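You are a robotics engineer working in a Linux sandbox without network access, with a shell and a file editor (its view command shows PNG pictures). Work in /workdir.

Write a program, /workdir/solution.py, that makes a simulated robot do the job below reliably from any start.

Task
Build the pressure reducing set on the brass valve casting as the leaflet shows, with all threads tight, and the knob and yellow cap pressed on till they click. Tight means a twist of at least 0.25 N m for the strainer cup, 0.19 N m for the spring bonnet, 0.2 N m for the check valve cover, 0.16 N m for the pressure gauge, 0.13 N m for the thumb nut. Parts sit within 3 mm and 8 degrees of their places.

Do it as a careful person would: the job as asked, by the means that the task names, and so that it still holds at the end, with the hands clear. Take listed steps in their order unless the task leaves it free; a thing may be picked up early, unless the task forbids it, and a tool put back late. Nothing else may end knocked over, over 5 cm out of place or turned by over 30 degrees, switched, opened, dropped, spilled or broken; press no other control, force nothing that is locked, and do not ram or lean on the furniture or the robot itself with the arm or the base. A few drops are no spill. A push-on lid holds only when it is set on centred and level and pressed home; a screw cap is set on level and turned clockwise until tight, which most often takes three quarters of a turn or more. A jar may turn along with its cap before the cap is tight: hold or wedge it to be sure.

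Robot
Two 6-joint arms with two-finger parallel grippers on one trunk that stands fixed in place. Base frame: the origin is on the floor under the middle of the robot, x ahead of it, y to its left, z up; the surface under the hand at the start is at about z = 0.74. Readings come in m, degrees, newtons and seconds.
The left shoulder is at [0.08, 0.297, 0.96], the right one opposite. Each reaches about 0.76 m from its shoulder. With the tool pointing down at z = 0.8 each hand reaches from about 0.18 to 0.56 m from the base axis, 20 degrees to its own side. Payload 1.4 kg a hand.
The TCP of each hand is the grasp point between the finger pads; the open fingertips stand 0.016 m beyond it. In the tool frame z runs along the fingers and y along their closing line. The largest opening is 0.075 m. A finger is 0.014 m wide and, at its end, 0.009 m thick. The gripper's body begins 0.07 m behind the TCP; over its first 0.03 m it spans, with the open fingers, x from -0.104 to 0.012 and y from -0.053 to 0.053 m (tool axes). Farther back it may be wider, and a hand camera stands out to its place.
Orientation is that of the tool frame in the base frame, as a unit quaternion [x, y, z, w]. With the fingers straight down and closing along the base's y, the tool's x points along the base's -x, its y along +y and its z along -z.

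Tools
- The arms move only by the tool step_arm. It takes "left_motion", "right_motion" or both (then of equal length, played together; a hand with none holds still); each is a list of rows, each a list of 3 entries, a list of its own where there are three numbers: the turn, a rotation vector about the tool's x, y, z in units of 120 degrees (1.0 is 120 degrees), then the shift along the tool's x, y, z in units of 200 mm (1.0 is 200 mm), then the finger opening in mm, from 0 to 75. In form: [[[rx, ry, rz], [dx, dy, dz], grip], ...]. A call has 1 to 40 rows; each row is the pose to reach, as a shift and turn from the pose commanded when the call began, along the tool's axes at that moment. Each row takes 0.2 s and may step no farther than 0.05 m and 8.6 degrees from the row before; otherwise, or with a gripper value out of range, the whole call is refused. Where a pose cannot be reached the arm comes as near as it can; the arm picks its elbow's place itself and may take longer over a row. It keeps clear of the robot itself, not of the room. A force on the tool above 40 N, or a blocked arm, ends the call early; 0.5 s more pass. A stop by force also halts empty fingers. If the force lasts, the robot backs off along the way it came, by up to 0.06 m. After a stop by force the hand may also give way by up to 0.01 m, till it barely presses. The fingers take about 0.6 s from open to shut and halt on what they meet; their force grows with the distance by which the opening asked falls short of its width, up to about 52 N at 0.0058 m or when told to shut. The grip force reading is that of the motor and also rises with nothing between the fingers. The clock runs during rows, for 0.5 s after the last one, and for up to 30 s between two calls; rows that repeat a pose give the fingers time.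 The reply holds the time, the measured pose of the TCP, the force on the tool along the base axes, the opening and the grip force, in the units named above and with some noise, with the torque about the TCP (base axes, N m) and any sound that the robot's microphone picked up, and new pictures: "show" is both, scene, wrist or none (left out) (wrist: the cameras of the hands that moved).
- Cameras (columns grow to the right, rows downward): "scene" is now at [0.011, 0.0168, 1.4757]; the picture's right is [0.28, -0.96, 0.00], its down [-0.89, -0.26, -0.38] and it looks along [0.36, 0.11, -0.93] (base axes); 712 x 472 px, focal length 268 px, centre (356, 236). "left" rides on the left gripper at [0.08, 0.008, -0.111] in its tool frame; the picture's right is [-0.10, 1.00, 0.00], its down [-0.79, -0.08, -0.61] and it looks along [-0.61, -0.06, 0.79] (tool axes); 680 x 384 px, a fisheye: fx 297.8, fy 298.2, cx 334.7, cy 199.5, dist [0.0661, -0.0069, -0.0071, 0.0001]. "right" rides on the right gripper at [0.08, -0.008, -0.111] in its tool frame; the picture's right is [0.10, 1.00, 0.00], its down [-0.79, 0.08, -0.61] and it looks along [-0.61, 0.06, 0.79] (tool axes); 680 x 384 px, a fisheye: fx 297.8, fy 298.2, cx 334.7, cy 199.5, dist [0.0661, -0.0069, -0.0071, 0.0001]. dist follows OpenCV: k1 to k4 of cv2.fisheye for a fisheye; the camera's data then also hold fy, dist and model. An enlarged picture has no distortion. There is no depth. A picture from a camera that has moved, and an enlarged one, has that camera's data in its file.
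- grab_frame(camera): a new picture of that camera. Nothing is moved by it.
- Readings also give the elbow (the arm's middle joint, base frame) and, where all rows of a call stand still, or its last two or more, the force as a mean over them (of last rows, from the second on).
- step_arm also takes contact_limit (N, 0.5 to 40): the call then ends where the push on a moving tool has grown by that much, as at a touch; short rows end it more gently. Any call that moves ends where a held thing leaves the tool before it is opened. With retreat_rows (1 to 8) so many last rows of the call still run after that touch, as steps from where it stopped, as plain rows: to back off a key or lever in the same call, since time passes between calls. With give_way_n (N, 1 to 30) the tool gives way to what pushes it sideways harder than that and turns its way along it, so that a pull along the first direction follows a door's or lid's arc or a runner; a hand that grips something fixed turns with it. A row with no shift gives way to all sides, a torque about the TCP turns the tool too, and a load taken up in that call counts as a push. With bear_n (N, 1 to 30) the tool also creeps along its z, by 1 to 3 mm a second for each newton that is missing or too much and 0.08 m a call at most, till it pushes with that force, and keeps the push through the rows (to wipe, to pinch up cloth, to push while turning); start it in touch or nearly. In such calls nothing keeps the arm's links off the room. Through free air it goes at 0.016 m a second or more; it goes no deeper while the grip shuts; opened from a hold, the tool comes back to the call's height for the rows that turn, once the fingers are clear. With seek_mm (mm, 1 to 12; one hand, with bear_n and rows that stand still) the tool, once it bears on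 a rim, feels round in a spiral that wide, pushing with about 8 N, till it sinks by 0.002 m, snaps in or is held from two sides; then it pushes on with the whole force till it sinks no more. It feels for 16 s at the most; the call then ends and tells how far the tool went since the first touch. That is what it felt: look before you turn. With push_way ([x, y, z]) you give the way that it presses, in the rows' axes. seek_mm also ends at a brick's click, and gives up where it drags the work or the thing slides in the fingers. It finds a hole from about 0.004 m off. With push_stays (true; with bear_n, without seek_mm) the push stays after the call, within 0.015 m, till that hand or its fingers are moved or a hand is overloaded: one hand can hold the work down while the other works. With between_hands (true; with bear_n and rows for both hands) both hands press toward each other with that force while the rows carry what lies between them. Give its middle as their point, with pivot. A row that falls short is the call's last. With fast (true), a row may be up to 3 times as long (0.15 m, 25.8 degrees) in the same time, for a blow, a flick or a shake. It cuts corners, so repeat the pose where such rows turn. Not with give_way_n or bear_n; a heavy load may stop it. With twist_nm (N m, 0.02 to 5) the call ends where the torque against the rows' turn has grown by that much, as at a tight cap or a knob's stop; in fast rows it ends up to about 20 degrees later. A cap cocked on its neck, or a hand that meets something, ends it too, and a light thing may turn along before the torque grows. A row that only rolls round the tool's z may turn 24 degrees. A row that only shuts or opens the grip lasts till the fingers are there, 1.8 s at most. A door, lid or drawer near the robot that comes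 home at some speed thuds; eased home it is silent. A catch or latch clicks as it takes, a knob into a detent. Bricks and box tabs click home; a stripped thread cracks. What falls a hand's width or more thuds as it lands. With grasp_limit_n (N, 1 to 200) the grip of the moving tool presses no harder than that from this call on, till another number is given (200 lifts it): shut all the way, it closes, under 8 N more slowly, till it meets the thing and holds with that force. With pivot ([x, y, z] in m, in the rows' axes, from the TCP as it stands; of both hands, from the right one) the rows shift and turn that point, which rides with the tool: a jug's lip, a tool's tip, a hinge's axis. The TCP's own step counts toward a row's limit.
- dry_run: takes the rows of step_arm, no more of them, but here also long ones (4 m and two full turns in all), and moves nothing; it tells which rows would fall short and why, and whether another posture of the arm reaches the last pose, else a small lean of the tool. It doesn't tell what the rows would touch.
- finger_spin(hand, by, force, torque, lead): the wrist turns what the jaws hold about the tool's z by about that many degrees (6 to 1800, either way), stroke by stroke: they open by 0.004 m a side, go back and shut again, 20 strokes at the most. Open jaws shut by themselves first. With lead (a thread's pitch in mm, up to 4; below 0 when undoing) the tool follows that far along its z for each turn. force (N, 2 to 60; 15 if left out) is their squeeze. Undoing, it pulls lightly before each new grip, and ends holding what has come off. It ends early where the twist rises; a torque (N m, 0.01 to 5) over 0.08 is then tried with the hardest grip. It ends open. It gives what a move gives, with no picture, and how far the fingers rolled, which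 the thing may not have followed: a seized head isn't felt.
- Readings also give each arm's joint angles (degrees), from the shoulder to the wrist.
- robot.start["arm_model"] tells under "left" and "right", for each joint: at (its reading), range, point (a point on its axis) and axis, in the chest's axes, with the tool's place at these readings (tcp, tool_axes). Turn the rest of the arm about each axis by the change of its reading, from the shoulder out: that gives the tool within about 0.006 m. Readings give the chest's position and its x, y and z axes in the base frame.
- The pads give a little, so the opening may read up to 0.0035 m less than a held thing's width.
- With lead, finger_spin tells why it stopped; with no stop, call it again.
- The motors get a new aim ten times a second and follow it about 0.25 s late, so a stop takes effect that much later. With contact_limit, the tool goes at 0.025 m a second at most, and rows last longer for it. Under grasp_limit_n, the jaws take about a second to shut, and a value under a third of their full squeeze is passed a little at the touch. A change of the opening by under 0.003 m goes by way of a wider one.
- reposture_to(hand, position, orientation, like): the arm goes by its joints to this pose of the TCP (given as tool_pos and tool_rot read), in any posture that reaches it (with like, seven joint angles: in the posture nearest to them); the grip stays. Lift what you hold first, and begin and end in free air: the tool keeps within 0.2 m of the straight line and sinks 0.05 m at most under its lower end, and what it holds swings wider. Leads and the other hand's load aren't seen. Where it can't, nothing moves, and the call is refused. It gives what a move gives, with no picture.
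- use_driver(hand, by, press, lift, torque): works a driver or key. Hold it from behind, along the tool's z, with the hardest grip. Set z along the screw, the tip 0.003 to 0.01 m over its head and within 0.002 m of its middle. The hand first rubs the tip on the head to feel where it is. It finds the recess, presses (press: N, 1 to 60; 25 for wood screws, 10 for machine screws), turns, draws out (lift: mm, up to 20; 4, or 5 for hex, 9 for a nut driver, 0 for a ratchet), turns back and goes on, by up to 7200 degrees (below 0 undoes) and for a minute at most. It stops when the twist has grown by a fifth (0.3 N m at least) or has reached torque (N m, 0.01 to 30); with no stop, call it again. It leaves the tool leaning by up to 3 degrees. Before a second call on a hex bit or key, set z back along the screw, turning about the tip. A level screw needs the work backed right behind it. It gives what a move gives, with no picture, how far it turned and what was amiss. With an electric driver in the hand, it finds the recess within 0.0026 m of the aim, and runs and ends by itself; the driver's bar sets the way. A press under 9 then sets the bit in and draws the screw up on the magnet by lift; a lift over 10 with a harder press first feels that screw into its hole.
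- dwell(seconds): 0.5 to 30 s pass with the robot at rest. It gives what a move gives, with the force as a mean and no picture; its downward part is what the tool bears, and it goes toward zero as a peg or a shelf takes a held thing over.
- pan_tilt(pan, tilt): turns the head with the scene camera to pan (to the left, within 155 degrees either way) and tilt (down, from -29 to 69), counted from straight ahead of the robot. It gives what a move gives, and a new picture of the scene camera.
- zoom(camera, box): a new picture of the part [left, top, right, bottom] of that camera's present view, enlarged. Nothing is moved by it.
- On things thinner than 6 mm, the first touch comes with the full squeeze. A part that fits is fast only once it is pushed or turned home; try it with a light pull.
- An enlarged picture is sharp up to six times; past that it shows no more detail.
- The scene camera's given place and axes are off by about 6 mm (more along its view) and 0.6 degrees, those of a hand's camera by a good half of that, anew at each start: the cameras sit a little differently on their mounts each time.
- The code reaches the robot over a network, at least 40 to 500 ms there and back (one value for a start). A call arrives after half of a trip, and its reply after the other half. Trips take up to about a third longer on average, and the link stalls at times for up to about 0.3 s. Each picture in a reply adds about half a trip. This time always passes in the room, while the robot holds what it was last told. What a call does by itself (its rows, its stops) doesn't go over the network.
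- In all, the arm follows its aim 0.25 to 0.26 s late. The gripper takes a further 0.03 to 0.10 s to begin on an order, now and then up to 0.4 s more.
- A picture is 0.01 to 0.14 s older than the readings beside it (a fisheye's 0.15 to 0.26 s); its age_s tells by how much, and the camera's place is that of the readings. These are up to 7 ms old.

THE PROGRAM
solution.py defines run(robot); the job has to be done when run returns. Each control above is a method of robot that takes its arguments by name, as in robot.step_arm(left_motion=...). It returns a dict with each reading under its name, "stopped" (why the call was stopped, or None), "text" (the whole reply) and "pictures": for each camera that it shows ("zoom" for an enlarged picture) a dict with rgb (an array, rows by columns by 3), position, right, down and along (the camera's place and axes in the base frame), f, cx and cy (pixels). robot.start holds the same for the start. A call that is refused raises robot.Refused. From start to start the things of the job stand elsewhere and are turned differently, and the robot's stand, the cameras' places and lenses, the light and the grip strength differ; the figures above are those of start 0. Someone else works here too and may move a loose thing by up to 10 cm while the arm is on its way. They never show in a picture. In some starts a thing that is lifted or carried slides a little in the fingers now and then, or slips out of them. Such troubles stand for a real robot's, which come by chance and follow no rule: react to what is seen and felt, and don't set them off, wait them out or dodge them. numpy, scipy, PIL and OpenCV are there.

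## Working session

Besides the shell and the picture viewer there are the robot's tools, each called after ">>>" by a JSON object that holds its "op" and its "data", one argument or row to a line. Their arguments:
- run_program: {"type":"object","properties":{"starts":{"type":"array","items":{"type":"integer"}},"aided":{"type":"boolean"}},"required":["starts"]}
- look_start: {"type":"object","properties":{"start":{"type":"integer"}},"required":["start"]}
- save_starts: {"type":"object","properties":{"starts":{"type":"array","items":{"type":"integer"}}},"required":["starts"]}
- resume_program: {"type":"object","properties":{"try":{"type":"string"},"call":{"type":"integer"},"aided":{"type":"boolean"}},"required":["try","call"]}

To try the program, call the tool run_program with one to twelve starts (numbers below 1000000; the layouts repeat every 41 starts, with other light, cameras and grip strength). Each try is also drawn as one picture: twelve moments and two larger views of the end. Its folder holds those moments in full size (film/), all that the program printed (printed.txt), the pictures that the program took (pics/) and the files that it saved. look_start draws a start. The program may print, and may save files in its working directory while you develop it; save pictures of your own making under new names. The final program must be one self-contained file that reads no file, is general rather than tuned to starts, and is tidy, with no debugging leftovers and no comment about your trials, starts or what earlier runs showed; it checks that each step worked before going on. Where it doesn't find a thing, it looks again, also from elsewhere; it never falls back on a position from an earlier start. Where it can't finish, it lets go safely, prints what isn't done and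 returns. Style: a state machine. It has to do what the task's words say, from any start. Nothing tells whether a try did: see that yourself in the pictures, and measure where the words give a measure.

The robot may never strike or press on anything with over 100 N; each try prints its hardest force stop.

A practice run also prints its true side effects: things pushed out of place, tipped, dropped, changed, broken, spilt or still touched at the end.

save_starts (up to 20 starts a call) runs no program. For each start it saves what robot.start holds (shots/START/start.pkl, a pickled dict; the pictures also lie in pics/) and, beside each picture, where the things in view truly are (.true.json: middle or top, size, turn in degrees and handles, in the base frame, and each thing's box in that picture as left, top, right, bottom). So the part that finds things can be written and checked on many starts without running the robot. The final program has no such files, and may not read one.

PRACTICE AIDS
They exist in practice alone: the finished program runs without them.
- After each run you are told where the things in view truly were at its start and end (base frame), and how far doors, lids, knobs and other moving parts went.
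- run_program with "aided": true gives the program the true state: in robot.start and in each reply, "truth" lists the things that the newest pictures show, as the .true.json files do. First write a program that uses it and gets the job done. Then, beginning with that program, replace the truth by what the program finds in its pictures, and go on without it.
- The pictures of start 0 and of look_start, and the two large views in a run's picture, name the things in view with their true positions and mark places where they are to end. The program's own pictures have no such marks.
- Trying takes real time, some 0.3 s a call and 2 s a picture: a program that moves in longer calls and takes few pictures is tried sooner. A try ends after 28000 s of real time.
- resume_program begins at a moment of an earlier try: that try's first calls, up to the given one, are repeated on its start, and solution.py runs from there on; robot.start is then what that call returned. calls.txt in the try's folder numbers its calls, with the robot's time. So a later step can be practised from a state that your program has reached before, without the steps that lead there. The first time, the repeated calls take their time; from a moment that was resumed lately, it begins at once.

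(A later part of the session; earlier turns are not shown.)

```bash
cd /workdir && cat src/a_geom.py src/c_arm.py
```

```text
"""Builds the pressure reducing set on the brass valve casting."""
import heapq
import itertools
import re
from functools import cached_property, lru_cache, partial

import cv2
import numpy as np

cv2.setNumThreads(1)

MM = 0.001
DEG = np.pi / 180
UP = np.array([0.0, 0.0, 1.0])
TABLE_Z = 0.74
DOWN = np.diag([-1.0, 1.0, -1.0])


class Trouble(Exception):
    """A step did not work out; the state machine decides what comes next."""


# ---------------------------------------------------------------- geometry

def norm(v):
    return np.sqrt(np.sum(np.square(v), axis=-1))


def unit(v):
    v = np.asarray(v, float)
    return v / (norm(v)[..., None] + 1e-12)


def cross(a, b):
    a, b = np.asarray(a), np.asarray(b)
    return np.stack([a[..., 1] * b[..., 2] - a[..., 2] * b[..., 1],
                     a[..., 2] * b[..., 0] - a[..., 0] * b[..., 2],
                     a[..., 0] * b[..., 1] - a[..., 1] * b[..., 0]], -1)


def rot(vector):
    return cv2.Rodrigues(np.asarray(vector, float))[0]


def rotvec(R):
    axis = np.array([R[2, 1] - R[1, 2], R[0, 2] - R[2, 0], R[1, 0] - R[0, 1]]) / 2
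    sine, cosine = norm(axis), (np.trace(R) - 1) / 2
    if cosine < -0.99:
        return cv2.Rodrigues(R)[0].ravel()
    return axis * (np.arctan2(sine, cosine) / sine if sine > 1e-9 else 1.0)


def rot_z(angle):
    return rot(UP * angle)


def rot_between(a, b):
    """The smallest rotation that takes direction a to direction b."""
    axis = cross(a, b)
    if norm(axis) < 1e-9:
        return np.eye(3) if a @ b > 0 else rot(np.pi * across(a))
    return rot(unit(axis) * np.arctan2(norm(axis), a @ b))


def across(a):
    return unit(cross(a, [1.0, 0, 0] if abs(a[0]) < 0.8 else [0, 1.0, 0]))


def angle_between(a, b):
    return np.arctan2(norm(cross(a, b)), a @ b)


def heading(angle):
    return np.array([np.cos(angle), np.sin(angle), 0.0])


def azimuth(v):
    return np.arctan2(v[1], v[0])


def wrap(angle):
    return (angle + np.pi) % (2 * np.pi) - np.pi


def at_height(point, z):
    return np.array([point[0], point[1], z])


def from_quaternion(q):
    q = unit(q)
    return rot(unit(q[:3]) * 2 * np.arctan2(norm(q[:3]), q[3]))


def gauss_newton(residual, x, step, rounds=3):
    """Least squares by finite differences; gives the solution and its information matrix."""
    for _ in range(rounds):
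        r = residual(x)
        J = np.stack([(residual(x + d) - r) / s for d, s in zip(np.diag(step), step)], 1)
        info = J.T @ J
        x = x - np.linalg.solve(info, J.T @ r)
    return x, info


# ---------------------------------------------------------------- pictures

class View:
    """A picture with the pose and lens of the camera that took it."""

    def __init__(self, picture):
        self.rgb = np.ascontiguousarray(picture["rgb"])
        self.p = np.array(picture["position"], float)
        u, _, vt = np.linalg.svd(np.array([picture[k] for k in ("right", "down", "along")], float).T)
        self.R = u @ vt
        self.f = np.array([picture["f"], picture.get("fy", picture["f"])], float)
        self.centre = np.array([picture["cx"], picture["cy"]], float)
        self.dist = np.array(picture["dist"]) if picture.get("model") == "fisheye" else None
        self.size = np.array(self.rgb.shape[1::-1])
        self.cache = {}

    def posed(self, p, R):
        other = object.__new__(View)
        other.__dict__.update(self.__dict__, p=p, R=R)
        return other

    def _stretch(self, angle):
        k, a2 = self.dist, angle * angle
        return 1 + a2 * (k[0] + a2 * (k[1] + a2 * (k[2] + a2 * k[3])))

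    def project(self, points):
        d = (points - self.p) @ self.R
        if self.dist is None:
            return self.centre + self.f * d[..., :2] / np.maximum(d[..., 2:], 1e-6)
        r = norm(d[..., :2]) + 1e-12
        angle = np.minimum(np.arctan2(r, d[..., 2]), 1.5)
        return self.centre + self.f * d[..., :2] * (angle * self._stretch(angle) / r)[..., None]

    def ray(self, pixels):
        xy = (np.asarray(pixels, float) - self.centre) / self.f
        if self.dist is None:
            return unit(np.concatenate([xy, np.ones_like(xy[..., :1])], -1)) @ self.R.T
        r = norm(xy)[..., None] + 1e-12
        angle = r
        for _ in range(8):
            angle = r / self._stretch(angle)
        return np.concatenate([xy / r * np.sin(angle), np.cos(angle)], -1) @ self.R.T

    def on_plane(self, pixels, z):
        return hit_plane(self.p, self.ray(pixels), z)

    def shows(self, pixels, margin=0):
        return np.all((pixels >= margin) & (pixels <= self.size - 1 - margin), axis=-1)

    def scale(self, point):
        """Pixels per metre at that point."""
        d = point - self.p
        return self.f[0] / (norm(d) if self.dist is not None else max(d @ self.R[:, 2], 1e-3))


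def hit_plane(origin, rays, z):
    return origin + rays * ((z - origin[2]) / np.minimum(rays[..., 2:], -1e-6))


def sample(image, pixels):
    """Bilinear samples at an array of pixels; zero outside the picture."""
    flat = np.asarray(pixels, np.float32).reshape(-1, 2)
    count = len(flat)
    flat = np.concatenate([flat, np.zeros((-count % 256 + 256, 2), np.float32)]).reshape(-1, 256, 2)
    values = cv2.remap(image, flat, None, cv2.INTER_LINEAR)
    return values.reshape(-1, *image.shape[2:])[:count].reshape(pixels.shape[:-1] + image.shape[2:])


def blur(image, sigma):
    return cv2.GaussianBlur(image, (0, 0), sigma)


def shrink(mask, size):
    return cv2.erode(mask.astype(np.uint8), np.ones((size, size), np.uint8)) > 0


def grow(mask, size):
    return cv2.dilate(mask.astype(np.uint8), cv2.getStructuringElement(cv2.MORPH_ELLIPSE, (size, size))) > 0


def tone(view, sigma):
    """The picture on a scale where edges weigh much the same in light and in shade."""
    sigma = max(0.6, round(sigma * 2) / 2)
    if ("tone", sigma) not in view.cache:
        view.cache["tone", sigma] = blur(np.sqrt(view.rgb.astype(np.float32) + 8), sigma)
    return view.cache["tone", sigma]


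def find_edges(view, points, tangents, reach, usable=None):
    """Looks across each model edge for the picture's edge.

    Gives the edge pixels, their normals and their weights.
    """
    pixels = view.project(points)
    along = unit(view.project(points + 1e-4 * tangents) - pixels)
    normals = along[:, ::-1] * [1, -1]
    reach = max(reach * view.scale(points.mean(0)), 2.0)
    step = max(0.5, reach / 10)
    offsets = np.arange(-12, 13) * step
    line = pixels[:, None] + offsets[:, None] * normals[:, None]
    image = tone(view, 0.8 * step)
    strip = sum(sample(image, line + k * max(step, 1.2) * along[:, None]) for k in (-1, 0, 1)) / 3
    slope = norm(strip[:, 2:] - strip[:, :-2]) * max(0.8 * step, 1.0) / step
    peak = (slope[:, 1:-1] >= slope[:, :-2]) & (slope[:, 1:-1] > slope[:, 2:])
    merit = peak * np.sqrt(slope[:, 1:-1]) * np.exp(-(offsets[2:-2] / reach) ** 2 * 1.5)
    best = merit.argmax(1) + 1
    before, top, after = (slope[np.arange(len(best)), best + k] for k in (-1, 0, 1))
    fraction = np.clip(0.5 * (before - after) / (before - 2 * top + after - 1e-9), -0.5, 0.5)
    found = pixels + (offsets[best + 1] + fraction * step)[:, None] * normals
    weight = np.clip((top - 0.15) / 0.6, 0, 1) * (merit.max(1) > 0) * view.shows(pixels, reach + 3)
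    if usable is not None:
        weight = weight * usable(pixels)
    return found, normals, weight


def fit_edges(model, x, sigma, reaches, noise=0.4 * MM):
    """Moves the parameters x till the model's edges lie on the pictures' edges.

    model(x) gives a list of (place, tangents, usable), where place(x) gives a view and the
    edge points for parameters near x. sigma is how far each parameter may be from its first value.
    Gives the parameters, the share of edges that were met, and the parameters' deviations.
    """
    start, sigma = np.array(x, float), np.array(sigma, float)
    x, steps = start, np.diag(np.minimum(sigma, 0.01) * 0.01)
    for reach in reaches:
        rows, gaps, weights = [], [], []
        for place, tangents, usable in model(x):
            view, points = place(x)
            if not len(points):
                continue
            found, normals, weight = find_edges(view, points, tangents, reach, usable)
            pixels, scale = view.project(points), view.scale(points.mean(0))
            moved = [place(x + d) for d in steps]
            rows.append(np.stack([np.sum((v.project(X) - pixels) * normals, 1) for v, X in moved], 1)
                        / np.diag(steps) / scale)
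            gaps.append(np.sum((found - pixels) * normals, 1) / scale)
            seen = view.shows(pixels, 4) & (usable(pixels) > 0 if usable else True)
            weights.append(np.where(seen, weight, -1))
        if not rows:
            return x, 0.0, sigma
        J, gap, weight = np.concatenate(rows), np.concatenate(gaps), np.concatenate(weights)
        change = np.zeros(len(x))
        for width in (0.7, 0.4, 0.3, 0.3):
            w = np.maximum(weight, 0) / (1 + ((gap - J @ change) / (width * reach)) ** 2) ** 2 / noise ** 2
            info = (J.T * w) @ J + np.diag(sigma ** -2)
            change = np.linalg.solve(info, (J.T * w) @ gap + (start - x) / sigma ** 2)
        x = x + change
    met = np.maximum(weight, 0) * np.exp(-((gap - J @ change) / (0.6 * reaches[-1])) ** 2)
    return x, met.sum() / max(np.sum(weight >= 0), 1), np.sqrt(np.diag(np.linalg.inv(info)))


# ---------------------------------------------------------------- the arms

SIDE = {"left": 1, "right": -1}
SHOULDER_Z, SHOULDER_OUT = 0.96, 0.02
UPPER_ARM, FOREARM, FOREARM_BEND = 0.264, np.hypot(0.245, 0.06), np.arctan2(0.06, 0.245)
WRIST_LINK, HAND_LINK, HAND_OFFSET = 0.0739, 0.1664, 0.044
JOINT_LOW = np.array([-140, -88, 2, -88, -88, -118]) * DEG
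JOINT_HIGH = np.array([140, 118, 175, 88, 88, 118]) * DEG
FRICTION_LAG = np.array([0.25, 0.78, 0.60, 0.40, 0.36, 0.38]) * DEG
WEIGHT_LAG = np.array([0, 0.08, -0.2, 0.1, 0, 0]) * DEG
JOINT_PLAY = 0.25 * DEG
OPEN = 75.0


def base_of(hand):
    return np.array([0.06, 0.3 * SIDE[hand], SHOULDER_Z])


def forward(hand, q):
    """The tool's pose at these joint angles, and the places of elbow, wrist and hand."""
    out, side = heading(q[0]), heading(q[0] + np.pi / 2)

    def link(angle):
        return np.sin(angle) * out + np.cos(angle) * UP

    pitch = q[1] + q[2] + q[3]
    elbow = base_of(hand) + SHOULDER_OUT * out + UPPER_ARM * link(q[1])
    wrist = elbow + FOREARM * link(q[1] + q[2] - FOREARM_BEND)
    centre = wrist + WRIST_LINK * link(pitch)
    z = np.cos(q[4]) * link(pitch) + np.sin(q[4]) * side
    back = link(pitch + np.pi / 2)
    x = np.cos(q[5]) * back + np.sin(q[5]) * cross(z, back)
    return centre + HAND_LINK * z + HAND_OFFSET * x, np.array([x, cross(z, x), z]).T, (elbow, wrist, centre)


def inverse(hand, p, R):
    """Joint angles for tool poses (arrays allowed); NaN where the arm is too short."""
    x, z = R[..., :, 0], R[..., :, 2]
    centre = p - HAND_LINK * z - HAND_OFFSET * x - base_of(hand)
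    yaw = np.arctan2(centre[..., 1], centre[..., 0])
    out = np.stack([np.cos(yaw), np.sin(yaw), 0 * yaw], -1)
    pitch = np.arctan2(np.sum(z * out, -1), z[..., 2]) % (2 * np.pi)
    lean = np.arcsin(np.clip(np.sum(z * cross(UP, out), -1), -1, 1))
    back = np.cos(pitch)[..., None] * out - np.sin(pitch)[..., None] * UP
    roll = np.arctan2(np.sum(x * cross(z, back), -1), np.sum(x * back, -1))
    far = norm(centre[..., :2]) - SHOULDER_OUT - WRIST_LINK * np.sin(pitch)
    high = centre[..., 2] - WRIST_LINK * np.cos(pitch)
    cosine = (far ** 2 + high ** 2 - UPPER_ARM ** 2 - FOREARM ** 2) / (2 * UPPER_ARM * FOREARM)
    bend = np.arccos(np.where(np.abs(cosine) <= 1, cosine, np.nan))
    shoulder = np.arctan2(far, high) - np.arctan2(FOREARM * np.sin(bend), UPPER_ARM + FOREARM * np.cos(bend))
    elbow = bend + FOREARM_BEND
    return np.stack([yaw, shoulder, elbow, pitch - shoulder - elbow, lean, roll], -1)


def joint_room(q):
    """The least angle left to any joint's limit or to the stretched arm; negative beyond."""
    room = np.minimum(np.min(np.minimum(q - JOINT_LOW, JOINT_HIGH - q), -1),
                      (q[..., 2] - FOREARM_BEND - 12 * DEG) / 3)
    return np.where(np.isnan(room), -1.0, room)


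class ArmModel:
    """Learns where the hand truly is from what the motors read.

    Its parameters are joint offsets, flex under weight, play, and the mounts of base and hand.
    """

    SIGMA = np.r_[[0.03] * 6, [0.003] * 4, [0.002] * 6, [0.012, 0.012, 0.004], [0.008] * 3,
                  [0.002] * 3, [0.005] * 3]
    PLAY_GUESS = np.array([-0.06, -0.1, -0.08, -0.17, -0.07, -0.05]) * DEG

    def __init__(self, hand):
        self.hand = hand
        self.x = np.zeros(len(self.SIGMA))
        self.x[10:16] = self.PLAY_GUESS
        self.info = np.diag(self.SIGMA ** -2.0)
        self.nudge = None

    def weight_torques(self, q):
        p, R, (elbow, wrist, centre) = forward(self.hand, q)
        out, shoulder = heading(q[0]), base_of(self.hand)
        masses = [((shoulder + elbow) / 2, 1.2), ((elbow + wrist) / 2, 1.0), (centre, 0.4),
                  (centre + 0.07 * R[:, 2], 0.8)]
        torques = [sum(9.8 * m * (c - joint) @ out for c, m in masses[k:])
                   for k, joint in enumerate((shoulder, elbow, wrist))]
        return np.array(torques + [-0.55 * np.sin(q[4])])

    def predict(self, x, q, play, torques):
        bent = q + x[:6] + x[10:16] * play
        bent[1:5] += x[6:10] * torques
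        p, R, _ = forward(self.hand, bent)
        base, tilt = base_of(self.hand), rot(x[19:22])
        return base + x[16:19] + tilt @ (p + R @ x[22:25] - base), tilt @ R @ rot(x[25:28])

    def pose(self, q, play):
        p, R = self.predict(self.x, q, play, self.weight_torques(q))
        if self.nudge is None:
            return p, R
        where, shift, turn = self.nudge
        near = np.exp(-(norm(q - where) / 0.7) ** 2)
        return p + near * shift, rot(near * turn) @ R

    def joints(self, p, R, play):
        """The motor angles that put the hand truly at this pose."""
        aim_p, aim_R = p, R
        q = inverse(self.hand, p, R)
        for _ in range(4):
            if np.isnan(q).any():
                q = inverse(self.hand, aim_p - 0.03 * unit(at_height(p - base_of(self.hand), 0)), aim_R)
                if np.isnan(q).any():
                    return q
            read_p, read_R, _ = forward(self.hand, q)
            true_p, true_R = self.pose(q, play)
            aim_p, aim_R = read_p + p - true_p, read_R @ true_R.T @ R
            q = inverse(self.hand, aim_p, aim_R)
        return q

    def learn(self, q, play, p, R, covariance):
        """Takes in a measured pose of the hand; covariance is that of its (shift, turn)."""
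        torques, old = self.weight_torques(q), self.x

        def miss(x):
            model_p, model_R = self.predict(x, q, play, torques)
            return np.r_[p - model_p, rotvec(R @ model_R.T)]

        scatter = np.diag(np.r_[[0.6 * MM] * 3, [0.1 * DEG] * 3] ** 2)
        whiten = np.linalg.cholesky(np.linalg.inv(covariance + scatter)).T
        prior = np.linalg.cholesky(self.info).T
        self.x, self.info = gauss_newton(lambda x: np.r_[whiten @ miss(x), prior @ (x - old)],
                                         old, np.full(len(old), 1e-6))
        rest = scatter @ np.linalg.solve(covariance + scatter, miss(self.x))
        self.nudge = (q, rest[:3], rest[3:])


class Arm:
    """One arm, moved in true coordinates."""

    def __init__(self, robot, hand):
        self.robot, self.hand = robot, hand
        self.model = ArmModel(hand)
        self.play = np.zeros(6)
        self.grip = OPEN
        self.q = None
        self.read(robot.start)
        self.lag, self.bias = np.zeros(6), WEIGHT_LAG.copy()
        self.camera = View(robot.start["pictures"][hand])
        p, R, _ = forward(hand, self.q)
        self.mount_p, self.mount_R = R.T @ (self.camera.p - p), R.T @ self.camera.R

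    def read(self, reply):
        def value(name):
            return np.array(reply[f"{self.hand}_{name}"], float)

        q = inverse(self.hand, value("tool_pos"), from_quaternion(value("tool_rot")))
        if np.isnan(q).any():
            q = self.q
        if self.q is not None:
            self.play = np.clip(self.play + (q - self.q) / JOINT_PLAY * 2, -1, 1)
        self.q, self.reply = q, reply
        self.force, self.torque = value("contact_force"), value("torque")
        self.width = float(value("grip_width")) / MM

    @property
    def pose(self):
        return self.model.pose(self.q, self.play)

    def solve(self, p, R):
        q = self.model.joints(p, R, self.play)
        q = self.model.joints(p, R, np.clip(self.play + np.nan_to_num(q - self.q) / JOINT_PLAY * 2, -1, 1))
        if joint_room(q) < 0:
            raise Trouble(f"the {self.hand} arm cannot reach there")
        return q

    def solve_near(self, p, R):
        """As solve, but the tool may lean outward to reach farther."""
        side = cross(unit(at_height(p - base_of(self.hand), 0)), UP)
        for lean in np.arange(0, 50, 4) * DEG:
            q = self.model.joints(p, rot(side * lean) @ R, self.play)
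            if joint_room(q) >= 0:
                return q
        raise Trouble(f"the {self.hand} arm cannot reach there")

    def rows(self, commands, grips):
        p0, R0, _ = forward(self.hand, self.q + self.lag)
        poses = [forward(self.hand, q)[:2] for q in commands]
        return {self.hand + "_motion": [
            [(rotvec(R0.T @ R) / (120 * DEG)).tolist(), (R0.T @ (p - p0) / 0.2).tolist(),
             float(np.clip(grip, 0, OPEN))] for (p, R), grip in zip(poses, grips)]}

    def clears_body(self, postures):
        """Asks the robot whether these postures keep clear of its own body."""
        commands = [*np.linspace(self.q, postures[0], 7)[1:-1], *postures]
        text = self.robot.dry_run(**self.rows(commands, [self.grip] * len(commands)))["text"]
        short = re.search(r"fall short: row ([\d, ]+)", text)
        return not short or max(map(int, re.findall(r"\d+", short[1]))) <= 5

    def send(self, commands, grips=None, **options):
        """Plays motor commands, one a row, and keeps track of how far the joints trail them."""
        grips = [self.grip] * len(commands) if grips is None else grips
        reply = self.robot.step_arm(**self.rows(commands, grips), **options)
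        self.grip = grips[-1]
        self.read(reply)
        self.lag = commands[-1] - self.q
        return reply

    def halted(self, reply):
        """After a call that the robot ended itself, the command lies where the tool is."""
        self.read(reply)
        self.lag = np.zeros(6)

    def lead(self, path):
        """Commands that lead a joint path by the friction, so that the joints follow it."""
        commands, last, lag = [], self.q, self.lag
        softness = (0.25 + 0.9 * np.exp(-norm(path[-1] - self.q) / (1.5 * DEG))) * DEG
        for q in path:
            step = q - last
            lag = lag + (self.bias + np.sign(step) * FRICTION_LAG - lag) * (1 - np.exp(-np.abs(step) / softness))
            commands.append(q + lag)
            last = q
        return commands

    def split(self, commands, shift, turn):
        """Adds rows where a step would be too long."""
        rows, last = [], self.q + self.lag
        for q in commands:
            for count in itertools.count(1):
                steps = [last + (q - last) * k / count for k in range(count + 1)]
                poses = [forward(self.hand, s) for s in steps]
                if all(norm(b[0] - a[0]) <= shift and norm(rotvec(b[1] @ a[1].T)) <= turn
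                       for a, b in zip(poses, poses[1:])):
                    break
            rows += steps[1:]
            last = q
        return rows

    def play_path(self, path, fast=False, grip=None, **options):
        """Follows a joint path; gives the last reply, which tells of any stop."""
        reach, commands = 2.2 if fast else 1.0, self.lead(path)
        rows = self.split(commands, 0.046 * reach, 8.2 * DEG * reach)
        if grip is not None:
            self.grip = grip
        if fast:
            rows.append(rows[-1])
            options["fast"] = True
        for first in range(0, len(rows), 40):
            reply = self.send(rows[first:first + 40], **options)
            if reply["stopped"]:
                self.halted(reply)
                return reply
        sliding = np.abs(commands[-1] - path[-1] - self.bias) > 0.8 * FRICTION_LAG
        surprise = np.clip(path[-1] - self.q, -FRICTION_LAG, FRICTION_LAG)
        self.bias = np.clip(self.bias + (0.2 if fast else 0.6) * sliding * surprise, -FRICTION_LAG, FRICTION_LAG)
        self.lag = np.clip(self.lag, -3 * FRICTION_LAG, 3 * FRICTION_LAG)
        return reply

    def line(self, p, R, step):
        """The joint path of a straight move."""
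        p0, R0 = self.pose
        turn = rotvec(R @ R0.T)
        count = int(max(1, np.ceil(norm(p - p0) / step), np.ceil(norm(turn) / (7 * DEG))))
        return [self.solve(p0 + (p - p0) * k / count, rot(turn * k / count) @ R0) for k in range(1, count + 1)]

    def move(self, p, R, step=0.03, **options):
        return self.play_path(self.line(p, R, step), **options)

    def settle(self, p, R, within=0.4 * MM, tries=5):
        """Creeps to a pose in free air; gives the distance left."""
        for _ in range(tries):
            now_p, now_R = self.pose
            if norm((p - now_p) * [1, 1, 0.5]) < within and norm(rotvec(R @ now_R.T)) < 0.4 * DEG:
                break
            self.play_path([self.solve(p, R)])
        return norm(p - self.pose[0])

    def place_camera(self, view):
        """Gives a picture just taken by this hand's camera its true pose."""
        p, R = self.pose
        return view.posed(p + R @ self.mount_p, R @ forward(self.hand, self.q)[1].T @ view.R)

    def learn(self, guess, view, info):
        """Takes in a picture whose pose was guessed as one thing and found to be another."""
        p, R = self.pose
        turn = view.R @ guess.R.T
        lever = turn @ (p - guess.p)
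        carry = np.eye(6)
        carry[:3, 3:] = cross(np.eye(3), lever).T
        self.model.learn(self.q, self.play, view.p + lever, turn @ R, carry @ np.linalg.inv(info) @ carry.T)
```

```bash
cd /workdir && cat src/b_bench.py src/d_shapes.py
```

```text
# ---------------------------------------------------------------- the bench as the head camera sees it

BOARD_SIZE = np.array([0.264, 0.34])
BOARD_Z = 0.754
MAP_ORIGIN = np.array([0.10, -0.70])
MAP_SHAPE = (720, 1400)


def plane_grid(origin, shape, step, z):
    x, y = (np.arange(n, dtype=np.float32) * step + o for n, o in zip(shape, origin))
    return np.stack([*np.meshgrid(x, y, indexing="ij"), np.full(shape, z, np.float32)], -1)


def warp(image, view, grid):
    pixels = view.project(grid).astype(np.float32)
    return cv2.remap(image, pixels, None, cv2.INTER_LINEAR)


def mat_mask(rgb):
    r, g, b = np.moveaxis(blur(rgb, 1).astype(np.float32) + 1, -1, 0)
    return (g > 1.07 * r) & (g < 1.9 * r) & (g > 0.95 * b) & (g < 1.6 * b) & (g > 22)


def wood_mask(rgb):
    r, g, b = np.moveaxis(blur(rgb, 1).astype(np.float32) + 1, -1, 0)
    return (r > 0.995 * g) & (r > 1.22 * b) & (r < 1.7 * g) & (r > 70)


class Board:
    """The kit board, whose known size also tells the head camera's height and tilt."""

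    def __init__(self, centre, yaw):
        self.centre, self.yaw = at_height(centre, BOARD_Z), yaw

    def to_world(self, local):
        return self.centre + np.asarray(local) @ rot_z(self.yaw).T

    def outside(self, points):
        """Distance beyond the board's outline; negative over the board."""
        local = (points - self.centre) @ rot_z(self.yaw)
        return np.max(np.abs(local[..., :2]) - BOARD_SIZE / 2, axis=-1)

    def floor(self, points):
        return np.where(self.outside(points) < 0, BOARD_Z, TABLE_Z)


def outline_board(tiles):
    """The board's rough place: where a rectangle of its size holds most wood."""
    step = 2 * MM
    grid = plane_grid(MAP_ORIGIN, np.array(MAP_SHAPE) // 2, step, BOARD_Z)
    vote = np.zeros(grid.shape[:2], np.float32)
    for view in tiles:
        vote += warp(wood_mask(view.rgb).astype(np.float32) - mat_mask(view.rgb), view, grid)
    vote = np.clip(vote, -1, 1)
    middle = (vote.shape[1] / 2, vote.shape[0] / 2)
    best = (-np.inf,)
    for degrees in np.arange(-12, 12.5, 1.5):
        turn = cv2.getRotationMatrix2D(middle, -degrees, 1)
        turned = cv2.warpAffine(vote, turn, vote.shape[::-1])
        inner, outer = (np.round(BOARD_SIZE[::-1] / step).astype(int) + k for k in (0, 8))
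        score = (2 * cv2.boxFilter(turned, -1, tuple(inner), normalize=False)
                 - cv2.boxFilter(turned, -1, tuple(outer), normalize=False))
        _, top, _, where = cv2.minMaxLoc(score)
        if top > best[0]:
            column, row = cv2.invertAffineTransform(turn) @ [*where, 1]
            best = (top, MAP_ORIGIN + step * np.array([row, column]), degrees * DEG)
    if best[0] < 0.4 * np.prod(BOARD_SIZE / step):
        raise Trouble("the kit board was not found")
    return Board(*best[1:])


def fit_board(tiles):
    """Gives the board and the correction (rise, turn) of the head camera's pose."""
    rough = outline_board(tiles)
    eye = rot_z(-rough.yaw) @ (tiles[0].p - rough.centre)
    points, tangents = [], []
    for axis, sign in itertools.product((0, 1), (-1, 1)):
        line = np.zeros((70, 3))
        line[:, axis] = sign * BOARD_SIZE[axis] / 2
        line[:, 1 - axis] = np.linspace(-0.48, 0.48, 70) * BOARD_SIZE[1 - axis]
        if sign * (eye[axis] - line[0, axis]) > 0:
            line[:, 2] = TABLE_Z - BOARD_Z
        points.append(line)
        tangents.append(np.tile(np.eye(3)[1 - axis], (70, 1)))
    points, tangents = np.concatenate(points), np.concatenate(tangents)
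    entries = []
    for view in tiles:
        seen = view.shows(view.project(rough.to_world(points)), 25)
        rgb = view.rgb.astype(np.float32) + 4
        warmth = np.clip(110 + 600 * np.log(rgb[..., :1] / rgb[..., 1:2]), 0, 120)
        warm = view.posed(view.p, view.R)
        warm.rgb, warm.cache = np.repeat(warmth, 3, 2), {}

        def place(x, warm=warm, local=points[seen]):
            board = Board(rough.centre[:2] + x[:2], rough.yaw + x[2])
            return warm.posed(warm.p + UP * x[3], rot([x[4], x[5], 0]) @ warm.R), board.to_world(local)

        entries.append((place, tangents[seen] @ rot_z(rough.yaw).T, None))
    x, share, _ = fit_edges(lambda x: entries, np.zeros(6), [0.03, 0.03, 0.05, 0.01, 0.01, 0.01],
                            np.array([12, 8, 5, 3, 2, 1.2, 1.0]) * MM)
    if share < 0.35:
        raise Trouble("the kit board's edges were not found")
    return Board(rough.centre[:2] + x[:2], rough.yaw + x[2]), x[3], rot([x[4], x[5], 0])


def mat_texture(view, grid):
    """The fine mottling of the bench mat on a 1 mm grid, and where the mat is seen."""
    if "mottle" not in view.cache:
        light = np.log(view.rgb.astype(np.float32) @ np.float32([0.3, 0.55, 0.15]) + 4)
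        view.cache["mottle"] = np.dstack([blur(light, 0.6), shrink(mat_mask(view.rgb), 5)])
    light, seen = np.moveaxis(warp(view.cache["mottle"], view, grid), -1, 0)
    seen = (seen > 0.99).astype(np.float32)
    fine, wide = (blur(light * seen, s) / (blur(seen, s) + 1e-4) for s in (1.3, 5))
    return np.clip(fine - wide, -0.05, 0.05) * seen, seen


class MatMap:
    """The mat's mottling, by which a hand camera tells where it truly is."""

    def __init__(self, tiles):
        self.grid = plane_grid(MAP_ORIGIN, MAP_SHAPE, MM, TABLE_Z)
        self.texture = np.zeros(MAP_SHAPE, np.float32)
        self.weight = np.zeros(MAP_SHAPE, np.float32)
        for view in tiles:
            self.add(view)

    def add(self, view):
        corners = view.on_plane(view.size * np.array([[0, 0], [0, 1], [1, 0], [1, 1]]), TABLE_Z)
        part = self.window(corners.min(0), corners.max(0))
        if min(self.weight[part].shape) < 10:
            return
        texture, seen = mat_texture(view, self.grid[part])
        del view.cache["mottle"]
        weight = np.minimum(cv2.distanceTransform(seen.astype(np.uint8), cv2.DIST_L2, 3), 20)
        weight = np.maximum(weight - 2, 0)
        total = self.weight[part] + weight
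        self.texture[part] = (self.texture[part] * self.weight[part] + texture * weight) / (total + 1e-6)
        self.weight[part] = total

    @staticmethod
    def window(low, high):
        first, last = (np.clip((p[:2] - MAP_ORIGIN) / MM, 0, MAP_SHAPE).astype(int) for p in (low, high))
        return slice(first[0], last[0]), slice(first[1], last[1])

    def match(self, view, search, half=16):
        """Patches of the mat: where the view's pose puts them, and where they are."""
        middle = view.on_plane([340, 130], TABLE_Z)
        span = np.clip(1.3 * (view.p[2] - TABLE_Z), 0.2, 0.32)
        part = self.window(middle - span, middle + span)
        grid = self.grid[part]
        if min(grid.shape[:2]) < 50:
            return np.zeros((2, 0, 3))
        texture, seen = mat_texture(view, grid)
        seen = shrink(seen, 5).astype(np.float32)
        texture *= seen
        full = cv2.blur(seen, (2 * half + 1,) * 2) > 0.7
        pitch = int(np.clip(np.sqrt(full.sum() / (60 if search > 10 else 160)), 9, 40))
        pairs, wide = [], half + search
        for i, j in np.argwhere(full[half:-half:pitch, half:-half:pitch]) * pitch + half:
            a, b = i + part[0].start, j + part[1].start
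            if min(a, b) < wide or a + wide >= MAP_SHAPE[0] or b + wide >= MAP_SHAPE[1]:
                continue
            score = cv2.matchTemplate(self.texture[a - wide:a + wide + 1, b - wide:b + wide + 1],
                                      texture[i - half:i + half + 1, j - half:j + half + 1],
                                      cv2.TM_CCOEFF_NORMED)
            _, top, _, (x, y) = cv2.minMaxLoc(score)
            if top < 0.5 or not (0 < x < 2 * search and 0 < y < 2 * search):
                continue
            dx, dy = (0.5 * (lo - hi) / (lo - 2 * top + hi - 1e-9)
                      for lo, hi in (score[y, x - 1:x + 2:2], score[y - 1:y + 2:2, x]))
            pairs.append((grid[i, j], grid[i, j] + MM * np.array([y + dy - search, x + dx - search, 0])))
        return np.array(pairs, float).reshape(-1, 2, 3).transpose(1, 0, 2)

    def locate(self, view, searches):
        """The view at its true pose and the information on that pose (shift, turn), or None."""
        for search in searches:
            seen, true = self.match(view, search)
            if len(seen) < 10:
                return None
            rays = seen - view.p
            slant = np.clip(0.2 / norm(rays), 0.4, 1.0)
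            gaps = (true - seen)[:, :2]
            support = np.sum(norm(gaps[:, None] - gaps) < 0.25 * search * MM, axis=1)
            x = np.r_[gaps[support.argmax()], 0, 0, 0, 0]

            def miss(x):
                return (hit_plane(view.p + x[:3], rays @ rot(x[3:]).T, TABLE_Z) - true)[:, :2]

            for width in np.array([0.3, 0.2, 0.1, 0.06]) * search * MM + 0.4 * MM:
                weight = slant / (1 + (norm(miss(x)) / width) ** 2) / (0.7 * MM)
                x, info = gauss_newton(
                    lambda x: np.r_[(miss(x) * weight[:, None]).ravel(), x / 0.05], x, np.full(6, 1e-5), 1)
            view = view.posed(view.p + x[:3], rot(x[3:]) @ view.R)
        good = norm(miss(x)) < 1.0 * MM
        return (view, info) if good.sum() >= max(10, 0.5 * len(good)) else None


# ---------------------------------------------------------------- shapes

class Lathe:
    """A body of revolution about z.

    Each loop lists its corners anticlockwise as (radius, height) in mm; a third entry gives
    the colour from that corner on. A smooth body shows no edges but its outline.
    """

    CELL, MARGIN = 0.5 * MM, 30 * MM

    def __init__(self, *loops, smooth=False):
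        self.smooth, self.colours, starts, ends, self.before = smooth, [], [], [], []
        for loop in loops:
            self.before += list(len(starts) + np.roll(np.arange(len(loop)), 1))
            for corner, following in zip(loop, loop[1:] + loop[:1]):
                self.colours.append(corner[2] if len(corner) > 2 else self.colours[-1])
                starts.append(corner[:2])
                ends.append(following[:2])
        self.starts, self.ends = np.array(starts) * MM, np.array(ends) * MM
        self.normals = unit((self.ends - self.starts)[:, ::-1] * [1, -1])
        self.faces = np.flatnonzero(self.starts[:, 0] + self.ends[:, 0] > 0)

    @cached_property
    def field(self):
        radius, height = self.starts.max(0) + self.MARGIN
        grid = np.stack(np.meshgrid(np.arange(0, radius, self.CELL) + 1e-7,
                                    np.arange(-self.MARGIN, height, self.CELL) + 1e-7), -1)
        nearest, inside = np.inf, False
        for a, b in zip(self.starts[self.faces], self.ends[self.faces]):
            along = np.clip((grid - a) @ (b - a) / np.sum((b - a) ** 2), 0, 1)
            nearest = np.minimum(nearest, norm(grid - a - along[..., None] * (b - a)))
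            share = (grid[..., 1] - a[1]) / (b[1] - a[1] + 1e-15)
            inside = inside ^ ((share >= 0) & (share < 1) & (a[0] + share * (b[0] - a[0]) > grid[..., 0]))
        return np.minimum(np.where(inside, -nearest, nearest) - self.MARGIN, 0).astype(np.float32)

    def distance(self, points):
        cells = np.stack([np.hypot(points[..., 0], points[..., 1]), points[..., 2] + self.MARGIN], -1)
        return sample(self.field, cells / self.CELL) + self.MARGIN

    @staticmethod
    def swept(corner, angles):
        r, h, angles = np.broadcast_arrays(corner[..., 0], corner[..., 1], angles)
        return np.stack([r * np.cos(angles), r * np.sin(angles), h], -1)

    def edges(self, eye, spacing):
        points, tangents = [], []
        for k in self.faces:
            a, b, normal = self.starts[k], self.ends[k], self.normals[k]
            if a[0] > 0:
                angles = np.linspace(0, 2 * np.pi, max(8, int(2 * np.pi * a[0] / spacing)), endpoint=False)
                ring = self.swept(a, angles + k)
                one, other = (np.sum(self.swept(n, angles + k) * (eye - ring), 1) > 0
                              for n in (normal, self.normals[self.before[k]]))
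                seen = one ^ other if self.smooth else one | other
                points.append(ring[seen])
                tangents.append(cross(UP, ring[seen]) / a[0])
            count = int(norm(b - a) / spacing)
            if count and normal[0] > 0.1:
                cosine = (a[0] - normal[1] * (eye[2] - a[1]) / normal[0]) / (norm(eye[:2]) + 1e-9)
                line = a + (b - a) * (np.arange(count)[:, None] + 0.5) / count
                for angle in (azimuth(eye) + np.array([-1, 1]) * np.arccos(cosine) if abs(cosine) < 1 else ()):
                    points.append(self.swept(line, angle))
                    tangents.append(np.tile(self.swept(unit(b - a), angle), (count, 1)))
        return np.concatenate(points), np.concatenate(tangents)

    def skin(self, spacing):
        points, normals, colours = [], [], []
        for k in self.faces:
            a, b = self.starts[k], self.ends[k]
            count = int(np.pi * (a[0] + b[0]) * norm(b - a) / spacing ** 2 + 0.5)
            share, angles = (np.arange(count) + 0.5) / max(count, 1), np.arange(count) * 2.399963
            if abs(b[0] - a[0]) > 1e-6:
                share = (np.sqrt(a[0] ** 2 + share * (b[0] ** 2 - a[0] ** 2)) - a[0]) / (b[0] - a[0])
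            points.append(self.swept(a + share[:, None] * (b - a), angles))
            normals.append(self.swept(self.normals[k], angles))
            colours += [self.colours[k]] * count
        return np.concatenate(points), np.concatenate(normals), np.array(colours, int)


class Block:
    """A box between two corners, given in mm."""

    def __init__(self, low, high, colour):
        self.middle, self.half = (np.add(high, low) / 2 * MM, np.subtract(high, low) / 2 * MM)
        self.colour = colour

    def distance(self, points):
        beyond = np.abs(points - self.middle) - self.half
        return norm(np.maximum(beyond, 0)) + np.minimum(beyond.max(-1), 0)

    def steps(self, axis, spacing):
        count = max(1, int(2 * self.half[axis] / spacing))
        return ((np.arange(count) + 0.5) / count * 2 - 1)[:, None] * self.half[axis] * np.eye(3)[axis]

    def edges(self, eye, spacing):
        points, tangents = [], []
        for axis, *signs in itertools.product(range(3), (-1, 1), (-1, 1)):
            corner = np.insert(signs, axis, 0)
            if np.any(corner * (eye - self.middle) > self.half):
                points.append(self.middle + corner * self.half + self.steps(axis, spacing))
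                tangents.append(np.tile(np.eye(3)[axis], (len(points[-1]), 1)))
        return np.concatenate(points), np.concatenate(tangents)

    def skin(self, spacing):
        points, normals = [], []
        for axis, sign in itertools.product(range(3), (-1, 1)):
            normal = sign * np.eye(3)[axis]
            face = self.steps(axis - 1, spacing)[:, None] + self.steps(axis - 2, spacing)
            points.append(self.middle + normal * self.half + face.reshape(-1, 3))
            normals.append(np.tile(normal, (len(points[-1]), 1)))
        points = np.concatenate(points)
        return points, np.concatenate(normals), np.full(len(points), self.colour)


class Hull:
    """A convex solid, given by its corners in mm; it only hides things."""

    def __init__(self, corners):
        self.corners = np.array(corners, float) * MM
        planes = []
        for a, b, c in itertools.combinations(self.corners, 3):
            for normal in unit(cross(b - a, c - a) * [[1e6], [-1e6]]):
                if norm(normal) > 0.9 and np.max((self.corners - a) @ normal) < 1e-7:
                    planes.append([*normal, -normal @ a])
        self.planes = np.unique(np.round(planes, 5), axis=0)

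    def distance(self, points):
        return np.max(points @ self.planes[:, :3].T + self.planes[:, 3], -1)


class Group:
    """Shapes joined rigidly; each piece is a shape, or a shape with its place and turn."""

    def __init__(self, *pieces):
        self.pieces = [Solid(*piece) if isinstance(piece, tuple) else Solid(piece) for piece in pieces]

    def distance(self, points):
        return np.min([piece.distance(points) for piece in self.pieces], 0)

    def edges(self, eye, spacing):
        return tuple(map(np.concatenate, zip(*[piece.all_edges(eye, spacing) for piece in self.pieces])))

    def skin(self, spacing):
        return tuple(map(np.concatenate, zip(*[piece.skin(spacing) for piece in self.pieces])))


@lru_cache(maxsize=None)
def skin_of(shape, spacing):
    points, normals, colours = shape.skin(spacing)
    outside = shape.distance(points) > -0.2 * MM
    return points[outside], normals[outside], colours[outside]


@lru_cache(maxsize=None)
def ball_of(shape):
    points = shape.corners if isinstance(shape, Hull) else skin_of(shape, 3 * MM)[0]
    middle = (points.min(0) + points.max(0)) / 2
    return middle, norm(points - middle).max() + 2 * MM


class Solid:
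    """A shape at a pose."""

    def __init__(self, shape, p=(0, 0, 0), R=np.eye(3)):
        self.shape, self.p, self.R = shape, np.array(p, float), R

    @property
    def axis(self):
        return self.R[:, 2]

    @property
    def middle(self):
        return self.at(ball_of(self.shape)[0])

    @property
    def size(self):
        return ball_of(self.shape)[1]

    def at(self, local):
        return self.p + np.asarray(local) @ self.R.T

    def local(self, points):
        return (points - self.p) @ self.R

    def carried(self, p, R):
        """The solid after it was given relative to a frame, and that frame is at this pose."""
        return Solid(self.shape, p + R @ self.p, R @ self.R)

    def relative(self, p, R):
        return Solid(self.shape, R.T @ (self.p - p), R.T @ self.R)

    def distance(self, points):
        return self.shape.distance(self.local(points))

    def all_edges(self, eye, spacing):
        points, tangents = self.shape.edges(self.local(eye), spacing)
        return self.at(points), tangents @ self.R.T

    def skin(self, spacing):
        points, normals, colours = skin_of(self.shape, spacing)
        return self.at(points), normals @ self.R.T, colours

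    def hides(self, points, eye, margin=-0.15 * MM):
        """Which of the points lie behind this solid."""
        rays, middle, size = unit(eye - points), self.middle, self.size + max(margin, 0)
        along = np.sum((middle - points) * rays, 1)
        half = np.sqrt(np.maximum(size ** 2 - norm(middle - points) ** 2 + along ** 2, 0))
        near = (half > 0) & (along + half > 0)
        hidden = np.zeros(len(points), bool)
        if near.any():
            first, last = np.maximum(along - half, 0)[near], (along + half)[near]
            depths = first[:, None] + (last - first)[:, None] * np.linspace(0.1, 1, 24) ** 1.7
            hidden[near] = self.distance(points[near, None] + depths[..., None] * rays[near, None]).min(1) < margin
        return hidden

    def edges(self, eye, spacing, others=()):
        """The edges that can be seen from the eye, and their tangents."""
        points, tangents = self.all_edges(eye, spacing)
        seen = ~self.hides(points, eye) & (self.distance(points) > -0.2 * MM)
        for other in others:
            seen[seen] = ~other.hides(points[seen], eye, 0.5 * MM)
        return points[seen], tangents[seen]


def refine(solid, views, shift, turn, reaches, others=(), frame=np.eye(3)):
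    """Fits a solid's pose to the pictures' edges.

    shift and turn tell how far the pose may be off, along and about the frame's axes.
    Gives the solid, and the share of its edges that were met.
    """
    middle = solid.middle

    def posed(x):
        R = rot(frame @ x[3:])
        return Solid(solid.shape, middle + frame @ x[:3] + R @ (solid.p - middle), R @ solid.R)

    def model(x):
        now, entries = posed(x), []
        for view in views:
            points, tangents = now.edges(view.p, max(1.2 * MM, now.size / 50), others)
            entries.append((lambda x, view=view, local=now.local(points): (view, posed(x).at(local)),
                            tangents, None))
        return entries

    sigma = np.maximum(np.r_[np.broadcast_to(shift, 3), np.broadcast_to(turn, 3)], 1e-6)
    x, share, _ = fit_edges(model, np.zeros(6), sigma, np.array(reaches) * MM)
    return posed(x), share
```

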